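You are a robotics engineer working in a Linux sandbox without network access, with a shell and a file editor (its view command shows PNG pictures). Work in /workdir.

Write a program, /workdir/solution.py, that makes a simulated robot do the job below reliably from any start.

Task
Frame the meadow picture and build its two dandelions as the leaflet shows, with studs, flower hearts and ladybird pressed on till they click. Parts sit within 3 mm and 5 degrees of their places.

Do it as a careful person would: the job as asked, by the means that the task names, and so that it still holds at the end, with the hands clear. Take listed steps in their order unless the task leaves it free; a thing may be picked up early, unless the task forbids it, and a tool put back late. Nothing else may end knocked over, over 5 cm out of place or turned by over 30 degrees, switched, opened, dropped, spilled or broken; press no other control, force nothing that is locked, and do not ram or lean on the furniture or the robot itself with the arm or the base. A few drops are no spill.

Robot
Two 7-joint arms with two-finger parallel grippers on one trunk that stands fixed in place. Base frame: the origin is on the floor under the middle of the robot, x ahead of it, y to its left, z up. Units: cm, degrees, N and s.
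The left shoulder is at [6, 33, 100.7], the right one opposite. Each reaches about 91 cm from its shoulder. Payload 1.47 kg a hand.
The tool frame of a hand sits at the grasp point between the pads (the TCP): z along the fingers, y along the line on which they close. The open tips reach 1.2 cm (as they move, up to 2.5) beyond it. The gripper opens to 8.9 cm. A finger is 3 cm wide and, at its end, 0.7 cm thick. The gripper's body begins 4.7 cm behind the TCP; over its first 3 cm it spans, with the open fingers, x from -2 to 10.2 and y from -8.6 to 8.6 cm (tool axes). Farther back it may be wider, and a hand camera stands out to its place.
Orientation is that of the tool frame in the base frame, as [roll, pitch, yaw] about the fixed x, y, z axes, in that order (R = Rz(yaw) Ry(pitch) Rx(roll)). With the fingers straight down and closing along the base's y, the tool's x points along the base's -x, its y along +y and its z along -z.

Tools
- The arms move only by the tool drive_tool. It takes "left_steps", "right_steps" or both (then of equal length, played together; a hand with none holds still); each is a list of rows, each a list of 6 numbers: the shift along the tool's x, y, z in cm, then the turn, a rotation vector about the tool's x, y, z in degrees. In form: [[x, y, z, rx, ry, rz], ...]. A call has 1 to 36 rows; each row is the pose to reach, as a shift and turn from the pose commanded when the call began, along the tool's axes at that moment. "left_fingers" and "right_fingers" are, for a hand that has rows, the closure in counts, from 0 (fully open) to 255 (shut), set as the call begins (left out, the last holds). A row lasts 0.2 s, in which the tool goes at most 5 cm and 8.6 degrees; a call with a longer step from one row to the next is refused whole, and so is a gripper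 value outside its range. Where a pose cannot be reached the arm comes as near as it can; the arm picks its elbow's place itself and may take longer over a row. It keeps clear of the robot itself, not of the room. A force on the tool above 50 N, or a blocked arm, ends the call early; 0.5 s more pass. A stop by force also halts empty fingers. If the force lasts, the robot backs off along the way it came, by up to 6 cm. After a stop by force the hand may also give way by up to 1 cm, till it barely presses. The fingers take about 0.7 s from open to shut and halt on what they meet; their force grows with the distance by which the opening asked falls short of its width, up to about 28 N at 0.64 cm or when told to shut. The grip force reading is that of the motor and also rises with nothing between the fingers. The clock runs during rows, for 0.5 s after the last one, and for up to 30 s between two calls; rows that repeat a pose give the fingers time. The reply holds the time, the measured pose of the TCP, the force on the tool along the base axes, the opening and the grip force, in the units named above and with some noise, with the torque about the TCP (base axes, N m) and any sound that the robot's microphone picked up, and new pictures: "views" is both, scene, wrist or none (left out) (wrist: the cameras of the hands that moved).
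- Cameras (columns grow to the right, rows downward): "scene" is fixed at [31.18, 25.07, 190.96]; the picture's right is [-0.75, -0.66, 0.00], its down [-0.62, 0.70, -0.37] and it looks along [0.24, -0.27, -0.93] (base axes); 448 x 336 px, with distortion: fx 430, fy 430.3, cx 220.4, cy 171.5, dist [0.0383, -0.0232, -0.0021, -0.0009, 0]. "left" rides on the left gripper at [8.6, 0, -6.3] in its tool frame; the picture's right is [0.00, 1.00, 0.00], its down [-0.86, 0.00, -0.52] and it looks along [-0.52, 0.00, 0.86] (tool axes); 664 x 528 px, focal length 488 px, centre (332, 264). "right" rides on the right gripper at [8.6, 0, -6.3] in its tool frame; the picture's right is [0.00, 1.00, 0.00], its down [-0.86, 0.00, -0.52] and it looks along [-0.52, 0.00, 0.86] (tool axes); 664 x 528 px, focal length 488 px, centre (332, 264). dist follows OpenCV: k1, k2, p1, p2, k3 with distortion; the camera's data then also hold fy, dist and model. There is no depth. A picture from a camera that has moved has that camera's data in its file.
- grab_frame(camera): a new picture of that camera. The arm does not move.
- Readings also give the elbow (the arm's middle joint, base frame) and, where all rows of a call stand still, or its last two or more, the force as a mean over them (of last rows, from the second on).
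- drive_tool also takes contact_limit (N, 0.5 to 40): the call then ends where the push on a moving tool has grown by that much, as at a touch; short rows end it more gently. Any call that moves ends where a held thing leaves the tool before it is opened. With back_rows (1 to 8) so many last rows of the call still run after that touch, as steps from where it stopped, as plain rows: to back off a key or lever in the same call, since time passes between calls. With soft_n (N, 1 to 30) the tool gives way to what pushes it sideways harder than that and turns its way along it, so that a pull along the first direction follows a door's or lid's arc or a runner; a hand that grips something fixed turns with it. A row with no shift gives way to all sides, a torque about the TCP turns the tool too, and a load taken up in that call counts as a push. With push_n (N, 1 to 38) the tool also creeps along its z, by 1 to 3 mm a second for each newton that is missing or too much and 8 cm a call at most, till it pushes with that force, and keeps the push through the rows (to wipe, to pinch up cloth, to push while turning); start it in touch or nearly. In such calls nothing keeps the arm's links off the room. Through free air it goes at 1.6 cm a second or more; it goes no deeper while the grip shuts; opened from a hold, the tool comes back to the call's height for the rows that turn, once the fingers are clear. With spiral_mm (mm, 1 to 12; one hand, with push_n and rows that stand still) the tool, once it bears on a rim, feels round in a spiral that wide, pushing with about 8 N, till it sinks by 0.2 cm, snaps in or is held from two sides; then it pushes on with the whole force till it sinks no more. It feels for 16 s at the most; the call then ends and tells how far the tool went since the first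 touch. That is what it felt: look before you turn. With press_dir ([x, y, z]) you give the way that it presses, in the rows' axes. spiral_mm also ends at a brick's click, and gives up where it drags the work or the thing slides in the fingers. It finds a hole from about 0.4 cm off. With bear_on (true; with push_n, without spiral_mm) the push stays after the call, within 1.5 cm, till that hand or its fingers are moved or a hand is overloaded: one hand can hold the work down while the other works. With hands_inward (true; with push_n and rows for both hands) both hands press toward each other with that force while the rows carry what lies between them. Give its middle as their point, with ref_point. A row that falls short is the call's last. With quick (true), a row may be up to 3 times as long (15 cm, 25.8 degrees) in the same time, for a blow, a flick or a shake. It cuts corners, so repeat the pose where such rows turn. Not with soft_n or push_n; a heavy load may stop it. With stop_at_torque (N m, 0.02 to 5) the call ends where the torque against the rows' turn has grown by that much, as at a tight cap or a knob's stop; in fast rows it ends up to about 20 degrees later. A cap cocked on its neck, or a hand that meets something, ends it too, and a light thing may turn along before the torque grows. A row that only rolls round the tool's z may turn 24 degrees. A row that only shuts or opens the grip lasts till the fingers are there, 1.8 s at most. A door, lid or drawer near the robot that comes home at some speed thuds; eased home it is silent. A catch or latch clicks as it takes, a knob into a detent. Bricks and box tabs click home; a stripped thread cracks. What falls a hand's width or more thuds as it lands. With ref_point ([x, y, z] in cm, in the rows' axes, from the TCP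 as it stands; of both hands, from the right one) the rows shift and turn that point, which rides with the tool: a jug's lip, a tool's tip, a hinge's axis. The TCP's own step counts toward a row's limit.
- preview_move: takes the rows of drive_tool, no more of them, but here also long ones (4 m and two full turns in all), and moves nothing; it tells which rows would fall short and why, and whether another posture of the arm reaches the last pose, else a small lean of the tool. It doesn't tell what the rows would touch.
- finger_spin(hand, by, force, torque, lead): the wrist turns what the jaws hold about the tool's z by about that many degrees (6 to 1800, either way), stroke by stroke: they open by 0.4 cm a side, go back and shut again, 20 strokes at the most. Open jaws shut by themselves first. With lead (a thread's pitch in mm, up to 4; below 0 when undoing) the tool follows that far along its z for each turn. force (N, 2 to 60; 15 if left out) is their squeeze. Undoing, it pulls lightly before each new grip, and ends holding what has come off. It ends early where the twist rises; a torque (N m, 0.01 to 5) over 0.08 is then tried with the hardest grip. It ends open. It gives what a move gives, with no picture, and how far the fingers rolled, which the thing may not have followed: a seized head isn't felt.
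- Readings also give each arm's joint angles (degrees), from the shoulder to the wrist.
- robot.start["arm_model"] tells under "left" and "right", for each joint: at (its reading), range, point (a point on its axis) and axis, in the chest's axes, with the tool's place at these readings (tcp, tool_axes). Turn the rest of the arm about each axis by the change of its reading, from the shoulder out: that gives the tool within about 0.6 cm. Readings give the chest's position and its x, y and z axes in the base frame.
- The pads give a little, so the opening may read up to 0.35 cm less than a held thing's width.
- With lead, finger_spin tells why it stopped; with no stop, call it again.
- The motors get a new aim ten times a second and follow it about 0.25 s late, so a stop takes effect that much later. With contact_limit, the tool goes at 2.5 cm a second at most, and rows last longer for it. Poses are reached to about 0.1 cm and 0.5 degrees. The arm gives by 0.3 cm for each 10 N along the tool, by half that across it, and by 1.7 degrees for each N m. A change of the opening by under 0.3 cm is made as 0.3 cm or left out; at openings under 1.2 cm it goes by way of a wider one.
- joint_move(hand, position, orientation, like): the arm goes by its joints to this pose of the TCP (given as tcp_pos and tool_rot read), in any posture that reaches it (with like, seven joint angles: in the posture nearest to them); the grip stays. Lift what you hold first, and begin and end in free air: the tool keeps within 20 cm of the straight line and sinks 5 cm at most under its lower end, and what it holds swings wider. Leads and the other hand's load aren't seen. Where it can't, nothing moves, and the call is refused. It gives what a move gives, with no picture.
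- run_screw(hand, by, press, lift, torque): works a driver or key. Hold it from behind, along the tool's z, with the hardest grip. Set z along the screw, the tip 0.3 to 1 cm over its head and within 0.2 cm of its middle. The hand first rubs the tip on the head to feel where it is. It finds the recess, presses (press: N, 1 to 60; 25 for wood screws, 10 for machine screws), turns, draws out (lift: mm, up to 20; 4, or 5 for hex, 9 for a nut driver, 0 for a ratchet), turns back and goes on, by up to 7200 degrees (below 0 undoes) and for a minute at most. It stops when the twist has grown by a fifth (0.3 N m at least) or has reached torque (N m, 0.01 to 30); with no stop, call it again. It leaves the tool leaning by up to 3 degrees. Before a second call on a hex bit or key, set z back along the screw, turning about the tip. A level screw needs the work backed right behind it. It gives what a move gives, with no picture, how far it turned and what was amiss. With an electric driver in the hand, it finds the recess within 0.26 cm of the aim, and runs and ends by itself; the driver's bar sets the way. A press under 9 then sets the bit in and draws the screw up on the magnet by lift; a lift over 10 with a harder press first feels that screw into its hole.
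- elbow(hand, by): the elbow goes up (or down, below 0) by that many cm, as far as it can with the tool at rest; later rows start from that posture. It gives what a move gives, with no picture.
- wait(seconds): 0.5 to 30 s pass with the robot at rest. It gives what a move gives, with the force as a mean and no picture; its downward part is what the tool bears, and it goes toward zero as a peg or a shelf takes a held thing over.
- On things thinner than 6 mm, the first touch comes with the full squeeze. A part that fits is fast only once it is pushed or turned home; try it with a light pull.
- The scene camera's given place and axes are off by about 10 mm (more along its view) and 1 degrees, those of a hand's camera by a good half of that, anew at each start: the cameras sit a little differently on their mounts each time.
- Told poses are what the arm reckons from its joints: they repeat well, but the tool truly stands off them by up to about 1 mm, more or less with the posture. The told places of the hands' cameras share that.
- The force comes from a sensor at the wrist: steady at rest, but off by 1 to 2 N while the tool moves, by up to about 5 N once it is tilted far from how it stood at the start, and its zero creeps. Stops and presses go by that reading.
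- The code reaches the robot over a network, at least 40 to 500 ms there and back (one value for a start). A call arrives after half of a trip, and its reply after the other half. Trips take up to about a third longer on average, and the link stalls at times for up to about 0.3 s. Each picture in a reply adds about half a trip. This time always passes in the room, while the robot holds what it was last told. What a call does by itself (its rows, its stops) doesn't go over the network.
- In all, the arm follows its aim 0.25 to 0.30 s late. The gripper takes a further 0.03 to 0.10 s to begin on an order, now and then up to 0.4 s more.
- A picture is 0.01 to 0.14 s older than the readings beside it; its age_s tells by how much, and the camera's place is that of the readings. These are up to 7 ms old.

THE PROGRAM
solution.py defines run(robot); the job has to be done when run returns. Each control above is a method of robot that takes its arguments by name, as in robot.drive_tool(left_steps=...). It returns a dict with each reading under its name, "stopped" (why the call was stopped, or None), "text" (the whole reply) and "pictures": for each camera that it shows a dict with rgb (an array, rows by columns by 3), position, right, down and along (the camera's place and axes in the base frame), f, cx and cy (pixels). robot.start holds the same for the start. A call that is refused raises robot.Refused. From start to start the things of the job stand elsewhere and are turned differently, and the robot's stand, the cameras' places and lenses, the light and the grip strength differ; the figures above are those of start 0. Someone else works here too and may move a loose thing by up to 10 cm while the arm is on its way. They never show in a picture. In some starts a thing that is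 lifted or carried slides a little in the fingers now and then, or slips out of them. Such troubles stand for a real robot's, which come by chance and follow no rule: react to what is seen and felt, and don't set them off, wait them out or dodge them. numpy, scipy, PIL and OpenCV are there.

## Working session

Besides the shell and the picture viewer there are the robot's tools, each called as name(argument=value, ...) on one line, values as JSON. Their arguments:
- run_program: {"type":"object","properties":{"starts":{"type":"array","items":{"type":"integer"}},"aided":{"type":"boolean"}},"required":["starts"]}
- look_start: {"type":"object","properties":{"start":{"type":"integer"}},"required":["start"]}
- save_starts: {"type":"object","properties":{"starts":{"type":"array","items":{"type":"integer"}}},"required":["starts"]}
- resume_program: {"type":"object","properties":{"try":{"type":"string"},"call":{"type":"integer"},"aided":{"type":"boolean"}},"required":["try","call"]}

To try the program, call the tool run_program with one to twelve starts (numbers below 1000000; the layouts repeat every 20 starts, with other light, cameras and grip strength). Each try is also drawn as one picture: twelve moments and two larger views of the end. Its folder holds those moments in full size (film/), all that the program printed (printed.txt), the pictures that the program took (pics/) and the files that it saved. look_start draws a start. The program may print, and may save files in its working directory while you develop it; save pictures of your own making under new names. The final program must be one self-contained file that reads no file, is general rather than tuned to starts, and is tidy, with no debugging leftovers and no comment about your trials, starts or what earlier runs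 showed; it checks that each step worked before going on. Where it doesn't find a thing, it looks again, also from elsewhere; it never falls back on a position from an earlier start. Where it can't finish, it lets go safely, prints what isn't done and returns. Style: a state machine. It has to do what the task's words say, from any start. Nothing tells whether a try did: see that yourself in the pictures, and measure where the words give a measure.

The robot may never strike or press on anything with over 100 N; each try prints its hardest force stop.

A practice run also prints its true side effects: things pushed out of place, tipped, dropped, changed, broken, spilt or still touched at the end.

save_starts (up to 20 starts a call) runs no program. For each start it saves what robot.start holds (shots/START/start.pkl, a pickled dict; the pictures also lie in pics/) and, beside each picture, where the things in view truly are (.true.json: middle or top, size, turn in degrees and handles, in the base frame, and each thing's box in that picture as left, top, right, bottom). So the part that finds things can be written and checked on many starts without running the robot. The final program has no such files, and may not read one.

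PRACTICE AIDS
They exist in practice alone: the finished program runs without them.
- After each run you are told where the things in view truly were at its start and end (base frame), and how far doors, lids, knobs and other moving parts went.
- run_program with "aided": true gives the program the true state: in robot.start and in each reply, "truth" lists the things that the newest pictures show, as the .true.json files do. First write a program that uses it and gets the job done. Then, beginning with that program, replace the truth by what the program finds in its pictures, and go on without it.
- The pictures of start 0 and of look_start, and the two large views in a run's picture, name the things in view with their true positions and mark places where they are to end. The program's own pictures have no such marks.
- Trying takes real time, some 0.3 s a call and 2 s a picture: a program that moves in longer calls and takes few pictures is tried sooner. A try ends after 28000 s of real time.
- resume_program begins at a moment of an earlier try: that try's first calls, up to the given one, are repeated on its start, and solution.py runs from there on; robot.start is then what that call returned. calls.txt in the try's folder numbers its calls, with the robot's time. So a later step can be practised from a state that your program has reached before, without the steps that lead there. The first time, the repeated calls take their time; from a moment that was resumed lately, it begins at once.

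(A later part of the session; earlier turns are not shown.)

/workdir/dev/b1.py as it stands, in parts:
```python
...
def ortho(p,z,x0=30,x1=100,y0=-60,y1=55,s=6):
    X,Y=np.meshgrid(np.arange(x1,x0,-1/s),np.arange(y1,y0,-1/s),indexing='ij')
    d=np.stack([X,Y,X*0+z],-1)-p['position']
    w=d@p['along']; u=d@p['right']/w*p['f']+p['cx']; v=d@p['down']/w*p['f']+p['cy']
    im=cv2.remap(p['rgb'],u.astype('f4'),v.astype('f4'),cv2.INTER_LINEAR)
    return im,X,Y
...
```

run_program(starts=[0], aided=true)

```text
start 0: the program ran to its end; ended at 187 s after 117 calls; force stops 1, the hardest at 51 N; side effects: dd stud2 on the floor; flush door leaf is still touched; pressed on flush door leaf with the arm or base; picture: runs/008_start0/film.png
truly, at the start (base frame, cm): long frame rail middle [46.1, 1.5, 74.9], turned -90.0 degrees; short frame rail middle [78.2, -31.9, 74.9], turned 98.0 degrees; long frame rail middle [52.2, -1.7, 74.9], turned -95.0 degrees; short frame rail middle [59.9, -36.0, 74.9], turned 91.0 degrees; calyx middle [58.3, 29.6, 74.4], turned -48.0 degrees; wide petal ring middle [52.0, 21.1, 74.4], turned -24.0 degrees; small petal ring middle [69.1, 24.2, 74.4], turned 82.0 degrees; calyx middle [76.1, 34.0, 74.4], turned 49.0 degrees; wide petal ring middle [61.0, 20.1, 74.4], turned -55.0 degrees; small petal ring middle [81.2, 26.6, 74.4], turned -8.0 degrees; corner stud middle [65.0, -24.3, 74.7], turned -154.0 degrees; corner stud middle [45.5, -31.3, 74.7], turned -47.0 degrees; corner stud middle [45.7, -22.6, 74.7], turned -114.0 degrees; corner stud middle [67.2, -33.1, 74.7], turned 20.0 degrees; flower heart middle [66.8, 39.1, 74.7], turned -75.0 degrees; flower heart middle [45.6, 20.0, 74.7], turned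 61.0 degrees
truly, at the end (base frame, cm): long frame rail middle [46.1, 1.5, 74.9], turned -90.0 degrees; short frame rail middle [78.2, -31.9, 74.9], turned 98.0 degrees; long frame rail middle [52.2, -1.7, 74.9], turned -95.0 degrees; short frame rail middle [59.9, -36.0, 74.9], turned 91.0 degrees; calyx middle [58.4, 29.6, 74.4], turned -47.0 degrees; wide petal ring middle [52.0, 21.1, 74.4], turned -24.0 degrees; small petal ring middle [69.3, 24.1, 74.4], turned 81.0 degrees; calyx middle [76.1, 34.0, 74.4], turned 49.0 degrees; wide petal ring middle [61.0, 19.9, 74.4], turned -54.0 degrees; small petal ring middle [81.2, 26.6, 74.4], turned -8.0 degrees; corner stud middle [65.0, -24.3, 74.7], turned -154.0 degrees; corner stud middle [67.2, -33.1, 74.7], turned 20.0 degrees; flower heart middle [66.8, 39.1, 74.7], turned -75.0 degrees; flower heart middle [45.6, 20.0, 74.7], turned 61.0 degrees; ladybird button middle [73.1, -16.8, 74.8], turned -3.0 degrees; meadow picture middle [66.7, 1.5, 76.6], turned -90.0 degrees
on something outside); the commanded pose is now the measured one [49.87  0.41 99.87] [ 50.  -1. 100.]
stopped stopped in row 2 (right hand): the arm was blocked (forearm on something outside); the commanded pose is now the measured one [50.15 -0.64 99.46] [ 59.9 -37.5  86. ]
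stopped stopped in row 2 (right hand): the arm was blocked (forearm on something outside); the commanded pose is now the measured one [49.76 -0.5  99.19] [ 59.9        -37.5         76.68092033]
stopped stopped in row 2 (right hand): the arm was blocked (forearm on something outside); the commanded pose is now the measured one [49.69 -0.63 99.05] [ 59.9 -37.5  88. ]
stopped None [ 49.67  29.58 105.12] [ 50.  30. 105.]
stopped stopped in row 3 (right hand): the arm was blocked (forearm on something outside); the commanded pose is now the measured one [49.65 -2.75 99.73] [ 50. -30. 108.]
stopped stopped in row 2 (right hand): the arm was blocked (forearm on something outside); the commanded pose is now the measured one [49.45 -2.95 99.75] [ 50. -14. 100.]
calyx 5.36 27.6 [0.3 0.3 0.3] [58.26 29.56 76.34]
5.36 [ 0.2  0.3 -0.3]
stopped stopped in row 11 (right hand): the arm was blocked (hand on the other arm); the commanded pose is now the measured one [50.99  3.79 99.53] [ 50.   1. 100.]
stopped None [50.19  0.7  99.36] [ 50.   1. 100.]
stopped None [58.78 29.38 86.1 ] [58.3 29.6 86. ]
white 4.68 28.2 [0.2 0.1 1. ] [61.04 20.17 76.4 ]
4.68 [ 0.5  0.3 -0.2]
stopped stopped in row 9 (right hand): the force on the tool passed its limit at 51 N (the readings are from after the stop) (hand on the other arm); the commanded pose is now the measured one [51.93  4.81 97.29] [ 50.   1. 100.]
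stopped stopped in row 8 (right hand): the arm was blocked (hand on the other arm); the commanded pose is now the measured one [51.03  3.02 98.09] [ 50.   1. 100.]
orange 3.24 28.2 [0.5 0.3 0.6] [69.16 24.   76.76]
3.24 [ 0.4  0.3 -0.1]
stopped stopped in row 11 (right hand): the arm was blocked (forearm on something outside); the commanded pose is now the measured one [51.36  2.81 98.83] [ 50.   1. 100.]
brown 1.96 28.1 [0.4 0.1 0.4] [45.66 20.06 76.58]
1.96 [0.4 0.2 0. ]
stopped stopped in row 8 (right hand): the arm was blocked (forearm on something outside); the commanded pose is now the measured one [48.84  7.7  94.5 ] [ 50.   1. 100.]
stopped stopped in row 3 (right hand): the arm was blocked (forearm on something outside); the commanded pose is now the measured one [49.02  6.84 95.36] [ 50.   1. 100.]
```

```bash
cd /workdir && cat > dev/m.py <<'EOF'
import pickle,cv2,numpy as np,sys
def load(f): return pickle.load(open(f,'rb'))
def sheet(ims,cols,out,scale=1,gamma=1):
    h=max(i.shape[0] for i in ims); w=max(i.shape[1] for i in ims)
    ims=[np.pad(i,((0,h-i.shape[0]),(0,w-i.shape[1]),(0,0))) for i in ims]
    while len(ims)%cols: ims.append(ims[0]*0)
    S=np.vstack([np.hstack(ims[k:k+cols]) for k in range(0,len(ims),cols)])
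    if gamma!=1: S=(255*(S/255.)**gamma).astype(np.uint8)
    if scale!=1: S=cv2.resize(S,None,fx=scale,fy=scale,interpolation=cv2.INTER_AREA if scale<1 else cv2.INTER_CUBIC)
    cv2.imwrite(out,S[...,::-1])
EOF
python3 -c "
import sys; sys.path.insert(0,'dev')
from m import *
ims=[load(f'runs/008_start0/{t}_{v}.pkl')['rgb'] for t in ['stud','lady','short','calyx','white','orange','brown'] for v in ['above','shut','held','side','under']]
sheet(ims,5,'v/a.png',.55,.75)"
```

```text
(no output)
```

View /workdir/v/a.png

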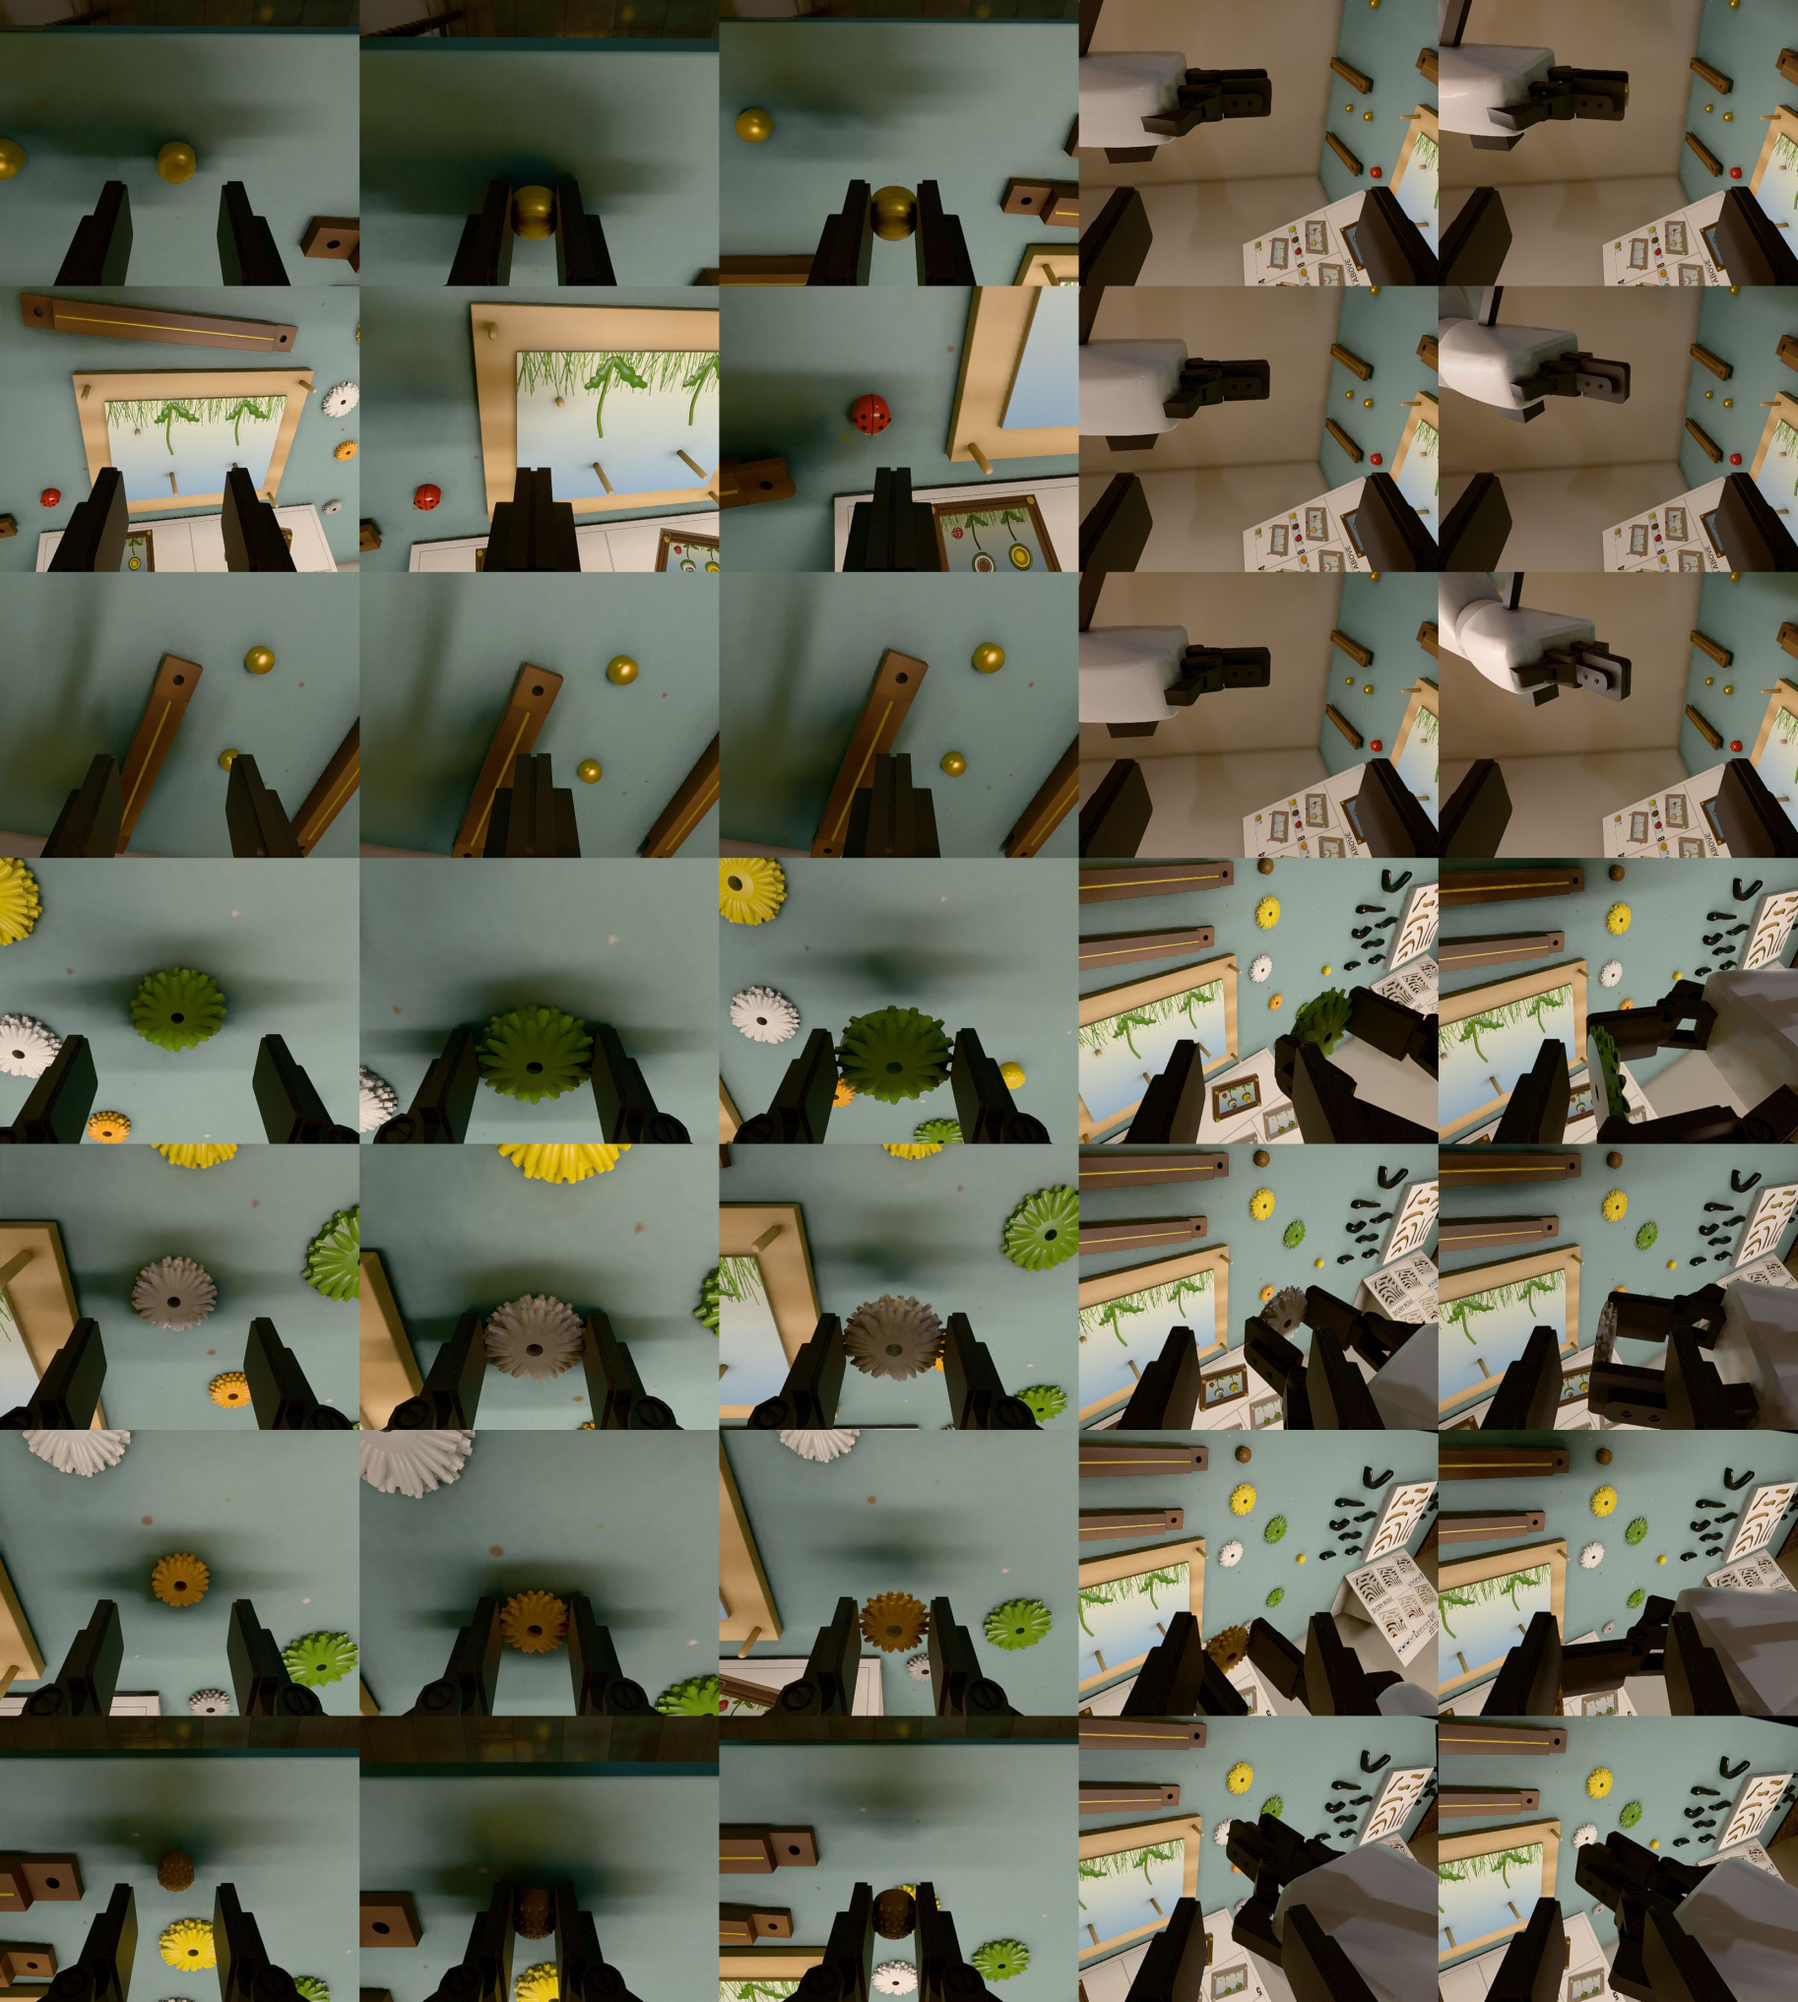

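```bash
cd /workdir && head -30 runs/008_start0/printed.txt | cut -c1-200; python3 -c "
import sys; sys.path.insert(0,'dev')
from m import *
ims=[load(f'runs/008_start0/{t}_held.pkl')['rgb'][250:480,190:460] for t in ['stud','calyx','white','orange','brown']]
ims+=[load(f'runs/008_start0/{t}_above.pkl')['rgb'][170:400,190:460] for t in ['stud','calyx','white','orange','brown']]
ims+=[load(f'runs/008_start0/calyx_under.pkl')['rgb'][290:520,190:460],load(f'runs/008_start0/stud_side.pkl')['rgb'][50:280,120:390]]
sheet(ims,4,'v/a.png',1.8,.6)"
```

```text
[-48.4, 14.8, 43.8, 127.9, 75.8, 82.3, 132.3]
stud 1.88 28.1 [ 0.1 -0.1  0.1] [ 45.7  -22.63  76.66]
1.88 [ 0.  -0.3 -0.3]
stopped stopped in row 4 (right hand): the arm was blocked (forearm on something outside); the commanded pose is now the measured one [ 49.76  -0.53 100.27] [ 50.  -1. 100.]
stopped stopped in row 2 (right hand): the arm was blocked (forearm on something outside); the commanded pose is now the measured one [49.43 -1.06 99.84] [ 45.7 -22.6  86. ]
stopped stopped in row 2 (right hand): the arm was blocked (forearm on something outside); the commanded pose is now the measured one [49.09 -0.85 99.78] [ 45.7        -22.6         76.69570463]
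stopped stopped in row 2 (right hand): the arm was blocked; the commanded pose is now the measured one [48.88 -0.78 99.85] [ 45.7 -22.6  88. ]
stopped stopped in row 4 (right hand): the arm was blocked (forearm on something outside); the commanded pose is now the measured one [53.52 -3.79 97.26] [ 73.1 -16.8  86. ]
stopped stopped in row 3 (right hand): the arm was blocked (forearm on something outside); the commanded pose is now the measured one [55.15 -4.62 95.93] [ 73.1 -16.8  80. ]
stopped stopped in row 10 (right hand): the arm was blocked; the commanded pose is now the measured one [62.28 -9.3  88.36] [ 73.1        -16.8         76.64210326]
lady 0.0 21.1 [ 0.   0.2 -0.3] [62.28 -9.3  88.36]
0.0 [0.1 0.  0.1]
stopped stopped in row 6 (right hand): the arm was blocked (forearm on something outside); the commanded pose is now the measured one [49.91 -0.9  99.89] [ 50.  -1. 100.]
stopped stopped in row 4 (right hand): the arm was blocked (forearm on something outside); the commanded pose is now the measured one [54.64 -4.   97.36] [ 73.1 -16.8  86. ]
stopped stopped in row 4 (right hand): the arm was blocked (forearm on something outside); the commanded pose is now the measured one [56.97 -5.37 95.05] [ 73.1        -16.8         76.69210326]
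stopped stopped in row 3 (right hand): the arm was blocked (forearm on something outside); the commanded pose is now the measured one [58.8  -6.76 94.16] [ 73.1 -16.8  88. ]
stopped stopped in row 12 (right hand): the arm was blocked (forearm on something outside); the commanded pose is now the measured one [ 59.06 -28.8   87.91] [ 59.9 -37.5  86. ]
stopped stopped in row 3 (right hand): the arm was blocked (forearm on something outside); the commanded pose is now the measured one [ 58.96 -28.67  86.96] [ 59.9 -37.5  80. ]
stopped stopped in row 4 (right hand): the arm was blocked (forearm on something outside); the commanded pose is now the measured one [ 58.81 -28.27  85.76] [ 59.9        -37.5         76.63092033]
short 0.0 23.0 [-0.1 -0.1  0.1] [ 58.81 -28.26  85.76]
stopped stopped in row 3 (right hand): the arm was blocked (forearm on something outside); the commanded pose is now the measured one [ 58.93 -29.2   85.58] [ 59.9        -37.5         83.63092033]
0.0 [-0.1  0.   0.1]
stopped stopped in row 8 (right hand): the arm was blocked (forearm on something outside); the commanded pose is now the measured one [49.87  0.41 99.87] [ 50.  -1. 100.]
stopped stopped in row 2 (right hand): the arm was blocked (forearm on something outside); the commanded pose is now the measured one [50.15 -0.64 99.46] [ 59.9 -37.5  86. ]
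stopped stopped in row 2 (right hand): the arm was blocked (forearm on something outside); the commanded pose is now the measured one [49.76 -0.5  99.19] [ 59.9        -37.5         76.68092033]
stopped stopped in row 2 (right hand): the arm was blocked (forearm on something outside); the commanded pose is now the measured one [49.69 -0.63 99.05] [ 59.9 -37.5  88. ]
stopped None [ 49.67  29.58 105.12] [ 50.  30. 105.]
stopped stopped in row 3 (right hand): the arm was blocked (forearm on something outside); the commanded pose is now the measured one [49.65 -2.75 99.73] [ 50. -30. 108.]
stopped stopped in row 2 (right hand): the arm was blocked (forearm on something outside); the commanded pose is now the measured one [49.45 -2.95 99.75] [ 50. -14. 100.]
calyx 5.36 27.6 [0.3 0.3 0.3] [58.26 29.56 76.34]
```

View /workdir/v/a.png

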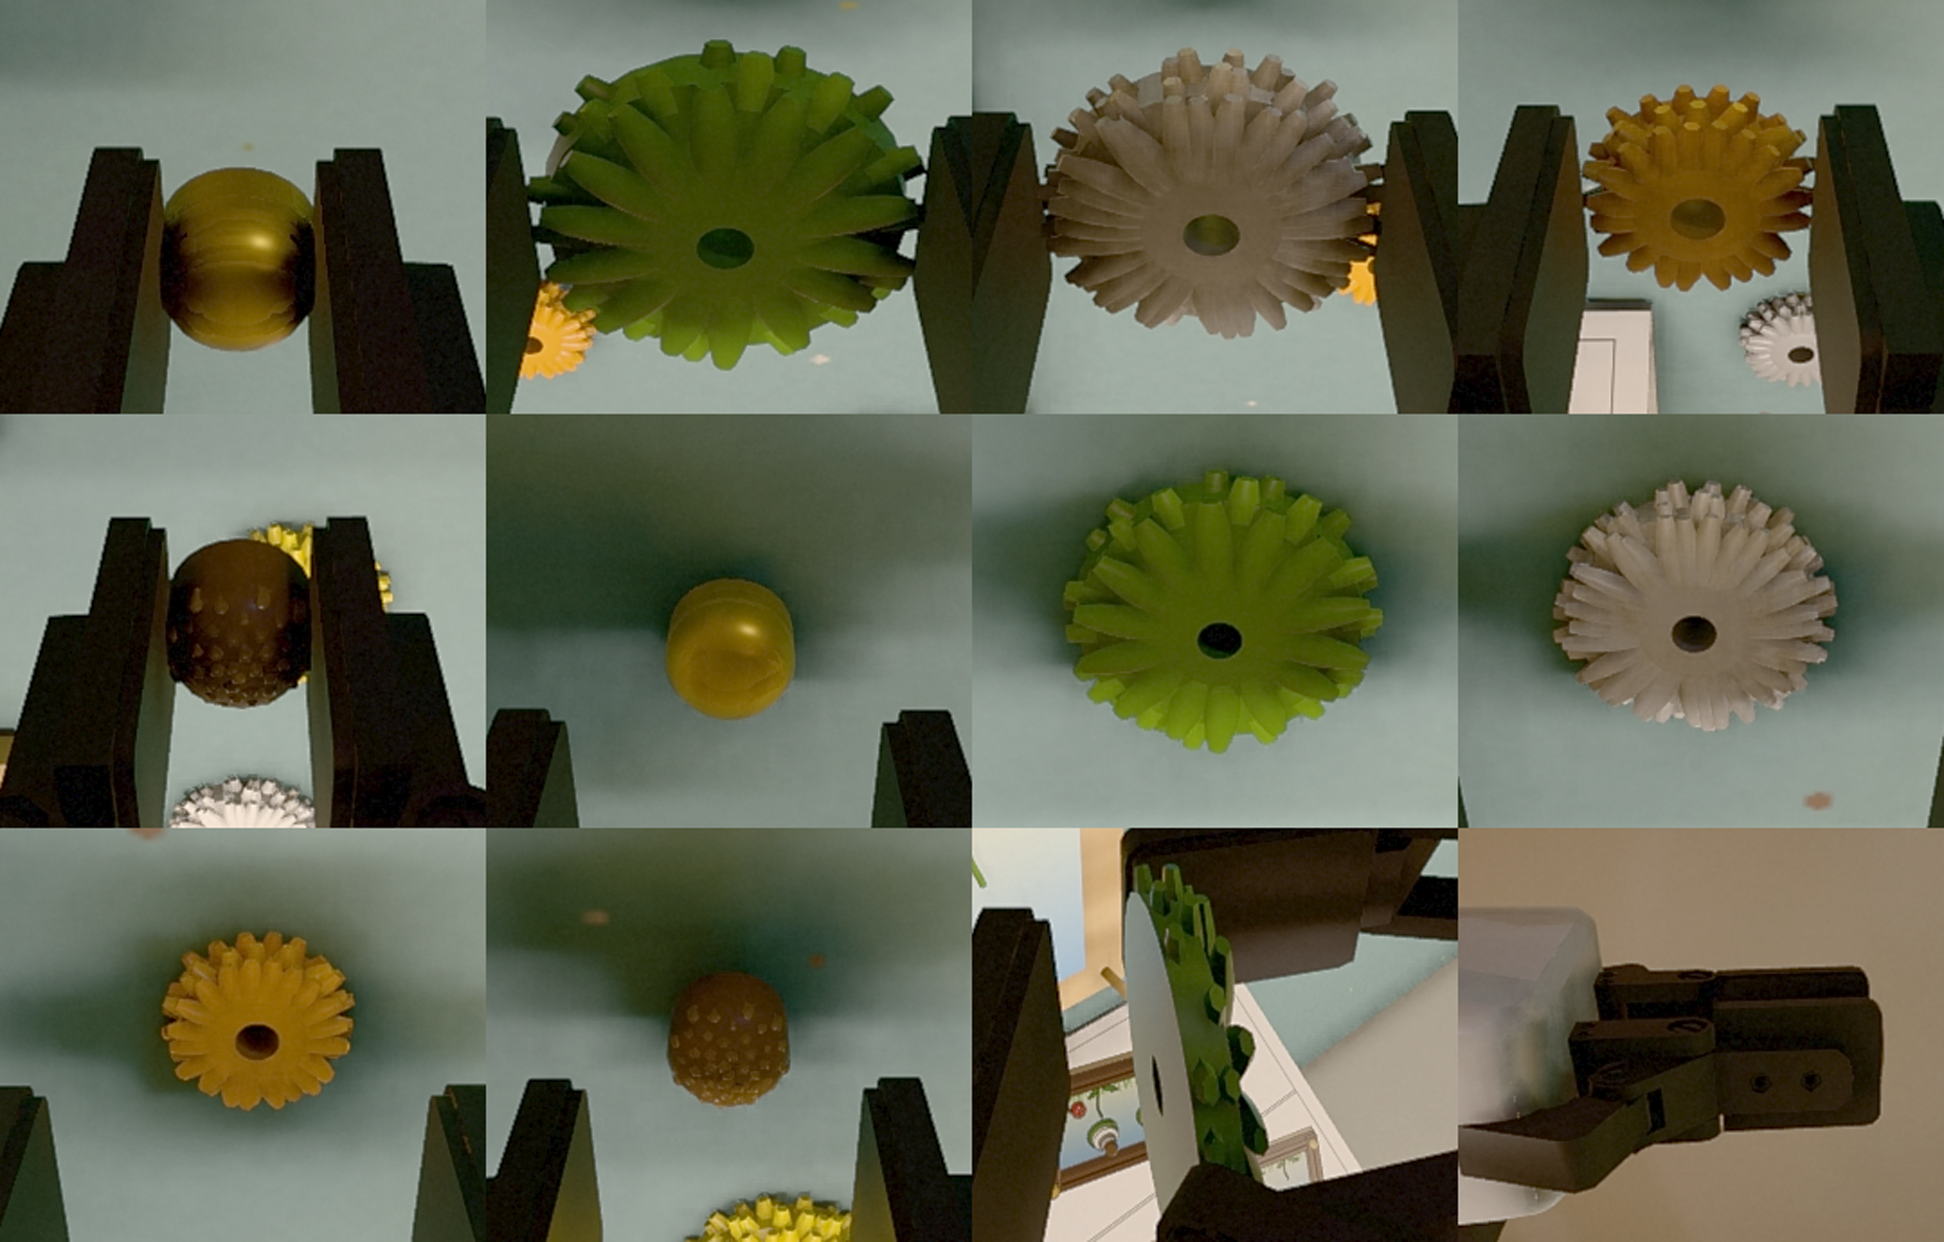

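```bash
cd /workdir && cat > dev/tri.py <<'EOF'
import sys; sys.path.insert(0,'dev')
from m import *
from scipy.optimize import least_squares
from scipy.spatial.transform import Rotation as Rot
P={k:load(f'runs/003_start0/c{k}.pkl') for k in range(15)}
def ortho(p,z,x0=54,x1=80,y0=-14,y1=17,s=30):
    X,Y=np.meshgrid(np.arange(x1,x0,-1/s),np.arange(y1,y0,-1/s),indexing='ij')
    d=np.stack([X,Y,X*0+z],-1)-p['position']
    w=d@p['along']; u=d@p['right']/w*p['f']+p['cx']; v=d@p['down']/w*p['f']+p['cy']
    im=cv2.remap(p['rgb'],u.astype('f4'),v.astype('f4'),cv2.INTER_CUBIC)
    for x in range(x0,x1,2): cv2.line(im,(0,(x1-x)*s),(8,(x1-x)*s),(255,255,255)); cv2.putText(im,str(x),(10,(x1-x)*s+4),0,.4,(255,255,255))
    for y in range(y0,y1,2): cv2.line(im,((y1-y)*s,0),((y1-y)*s,8),(255,255,255)); cv2.putText(im,str(y),((y1-y)*s-6,20),0,.4,(255,255,255))
    return im
sheet([ortho(P[1],75.2),ortho(P[9],75.2),ortho(P[7],75.2),ortho(P[5],75.2)],2,'v/a.png')
EOF
python3 dev/tri.py; python3 -c "
import pickle
for i in range(20):
    s=pickle.load(open(f'/workdir/shots/{i}/start.pkl','rb')); print(i,s['left_joint angles'],s['right_joint angles'],s['left_elbow'],s['right_elbow'])"
```

```text
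0 [-37.2, -15.2, -6.8, 112.5, -1.8, 82.4, 136.6] [35.4, -23.5, -3.0, 120.5, -1.2, 82.9, -147.2] [3.5, 31.9, 130.29] [0.6, -37.19, 129.72]
1 [85.8, -30.6, -50.6, 119.2, -23.5, 82.1, -137.0] [83.4, -19.7, -51.6, 121.9, -16.2, 71.5, -141.0] [9.21, 45.3, 127.59] [9.3, -40.2, 129.4]
2 [40.4, -11.9, -13.2, 114.0, -2.7, 77.7, -151.9] [59.2, -25.6, -21.4, 120.0, -9.2, 84.0, -139.3] [5.99, 34.6, 130.39] [3.39, -41.1, 129.2]
3 [93.0, -27.2, -69.1, 120.3, -26.8, 71.9, -144.7] [-69.7, 24.9, 95.2, 111.3, -26.0, 72.9, -145.7] [11.5, 44.41, 127.59] [15.0, -42.29, 127.49]
4 [57.1, -22.6, -39.1, 126.6, -14.7, 71.9, -155.0] [36.4, -6.2, -7.5, 120.1, -0.9, 66.1, -150.6] [4.72, 41.1, 129.28] [8.01, -32.39, 130.4]
5 [61.3, -28.3, -47.6, 127.7, -21.5, 73.4, -156.3] [52.6, -9.9, -24.4, 122.4, -4.5, 66.7, -149.6] [4.21, 44.3, 128.2] [7.5, -34.59, 130.4]
6 [94.5, -26.2, -69.9, 119.0, -25.7, 72.3, -145.1] [72.1, -9.5, -55.1, 116.4, -8.3, 69.3, -159.8] [11.81, 43.89, 127.8] [9.5, -36.09, 130.09]
7 [38.2, -18.1, -14.3, 115.0, -4.4, 82.7, -154.8] [60.5, -21.3, -33.5, 123.7, -12.0, 74.7, -147.9] [3.5, 36.6, 130.1] [5.3, -40.2, 129.61]
8 [79.5, -45.9, -42.9, 121.7, -29.3, 94.6, -136.0] [56.7, -14.3, -28.6, 120.1, -7.1, 72.7, -149.0] [6.2, 51.69, 123.91] [6.6, -36.71, 130.19]
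9 [38.9, -17.4, -15.0, 123.8, -4.6, 73.0, -154.1] [72.6, -20.7, -51.3, 124.5, -17.1, 69.6, -150.8] [3.8, 36.51, 130.21] [7.67, -41.21, 129.3]
10 [41.0, -8.9, -12.2, 111.5, -2.0, 77.2, -150.6] [58.8, -21.4, -44.5, 128.7, -16.2, 67.6, -157.6] [7.1, 33.52, 130.42] [5.41, -41.08, 129.3]
11 [27.1, -3.8, 3.2, 117.9, 0.3, 65.9, -149.8] [67.7, -38.2, -38.0, 123.0, -22.3, 88.9, -143.3] [8.8, 31.17, 130.3] [3.39, -47.98, 126.3]
12 [32.0, -6.1, -2.7, 115.8, -0.3, 70.3, -150.6] [-56.5, -28.3, 42.2, 127.8, 19.3, 74.8, 156.9] [7.89, 32.11, 130.41] [3.21, -22.31, 128.3]
13 [35.6, -27.8, -16.9, 128.8, -8.0, 78.0, -157.7] [42.2, -7.9, -13.3, 118.0, -2.0, 69.7, -150.4] [-0.61, 39.6, 129.01] [7.61, -33.21, 130.41]
14 [80.4, -38.1, -47.9, 126.6, -27.6, 82.1, -136.6] [59.7, -12.7, -30.9, 120.7, -6.9, 70.4, -148.3] [7.29, 48.79, 125.91] [7.3, -36.09, 130.29]
15 [74.2, -15.8, -43.3, 119.3, -11.3, 72.5, -144.7] [37.1, -13.9, -24.2, 127.4, -6.2, 65.5, -163.8] [8.3, 38.1, 129.89] [5.4, -36.21, 130.3]
16 [39.5, -13.7, -13.7, 120.9, -3.4, 72.4, -152.8] [81.6, -27.2, -47.0, 115.3, -19.6, 84.3, -140.0] [5.3, 35.2, 130.41] [8.29, -43.6, 128.41]
17 [69.7, -16.3, -44.3, 115.1, -11.6, 77.0, -150.8] [83.4, -17.6, -50.8, 119.2, -14.3, 72.7, -142.1] [7.8, 38.58, 129.91] [9.38, -39.1, 129.58]
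18 [67.7, -28.7, -43.1, 120.7, -19.5, 81.5, -148.8] [21.3, 0.0, 4.7, 104.7, 0.0, 75.3, -154.0] [5.21, 44.31, 128.2] [10.7, -30.71, 130.0]
19 [78.3, -25.1, -63.0, 124.3, -23.8, 69.5, -153.6] [84.9, -24.4, -50.2, 116.3, -18.9, 80.4, -139.4] [8.51, 44.01, 128.19] [9.2, -42.4, 128.8]
```

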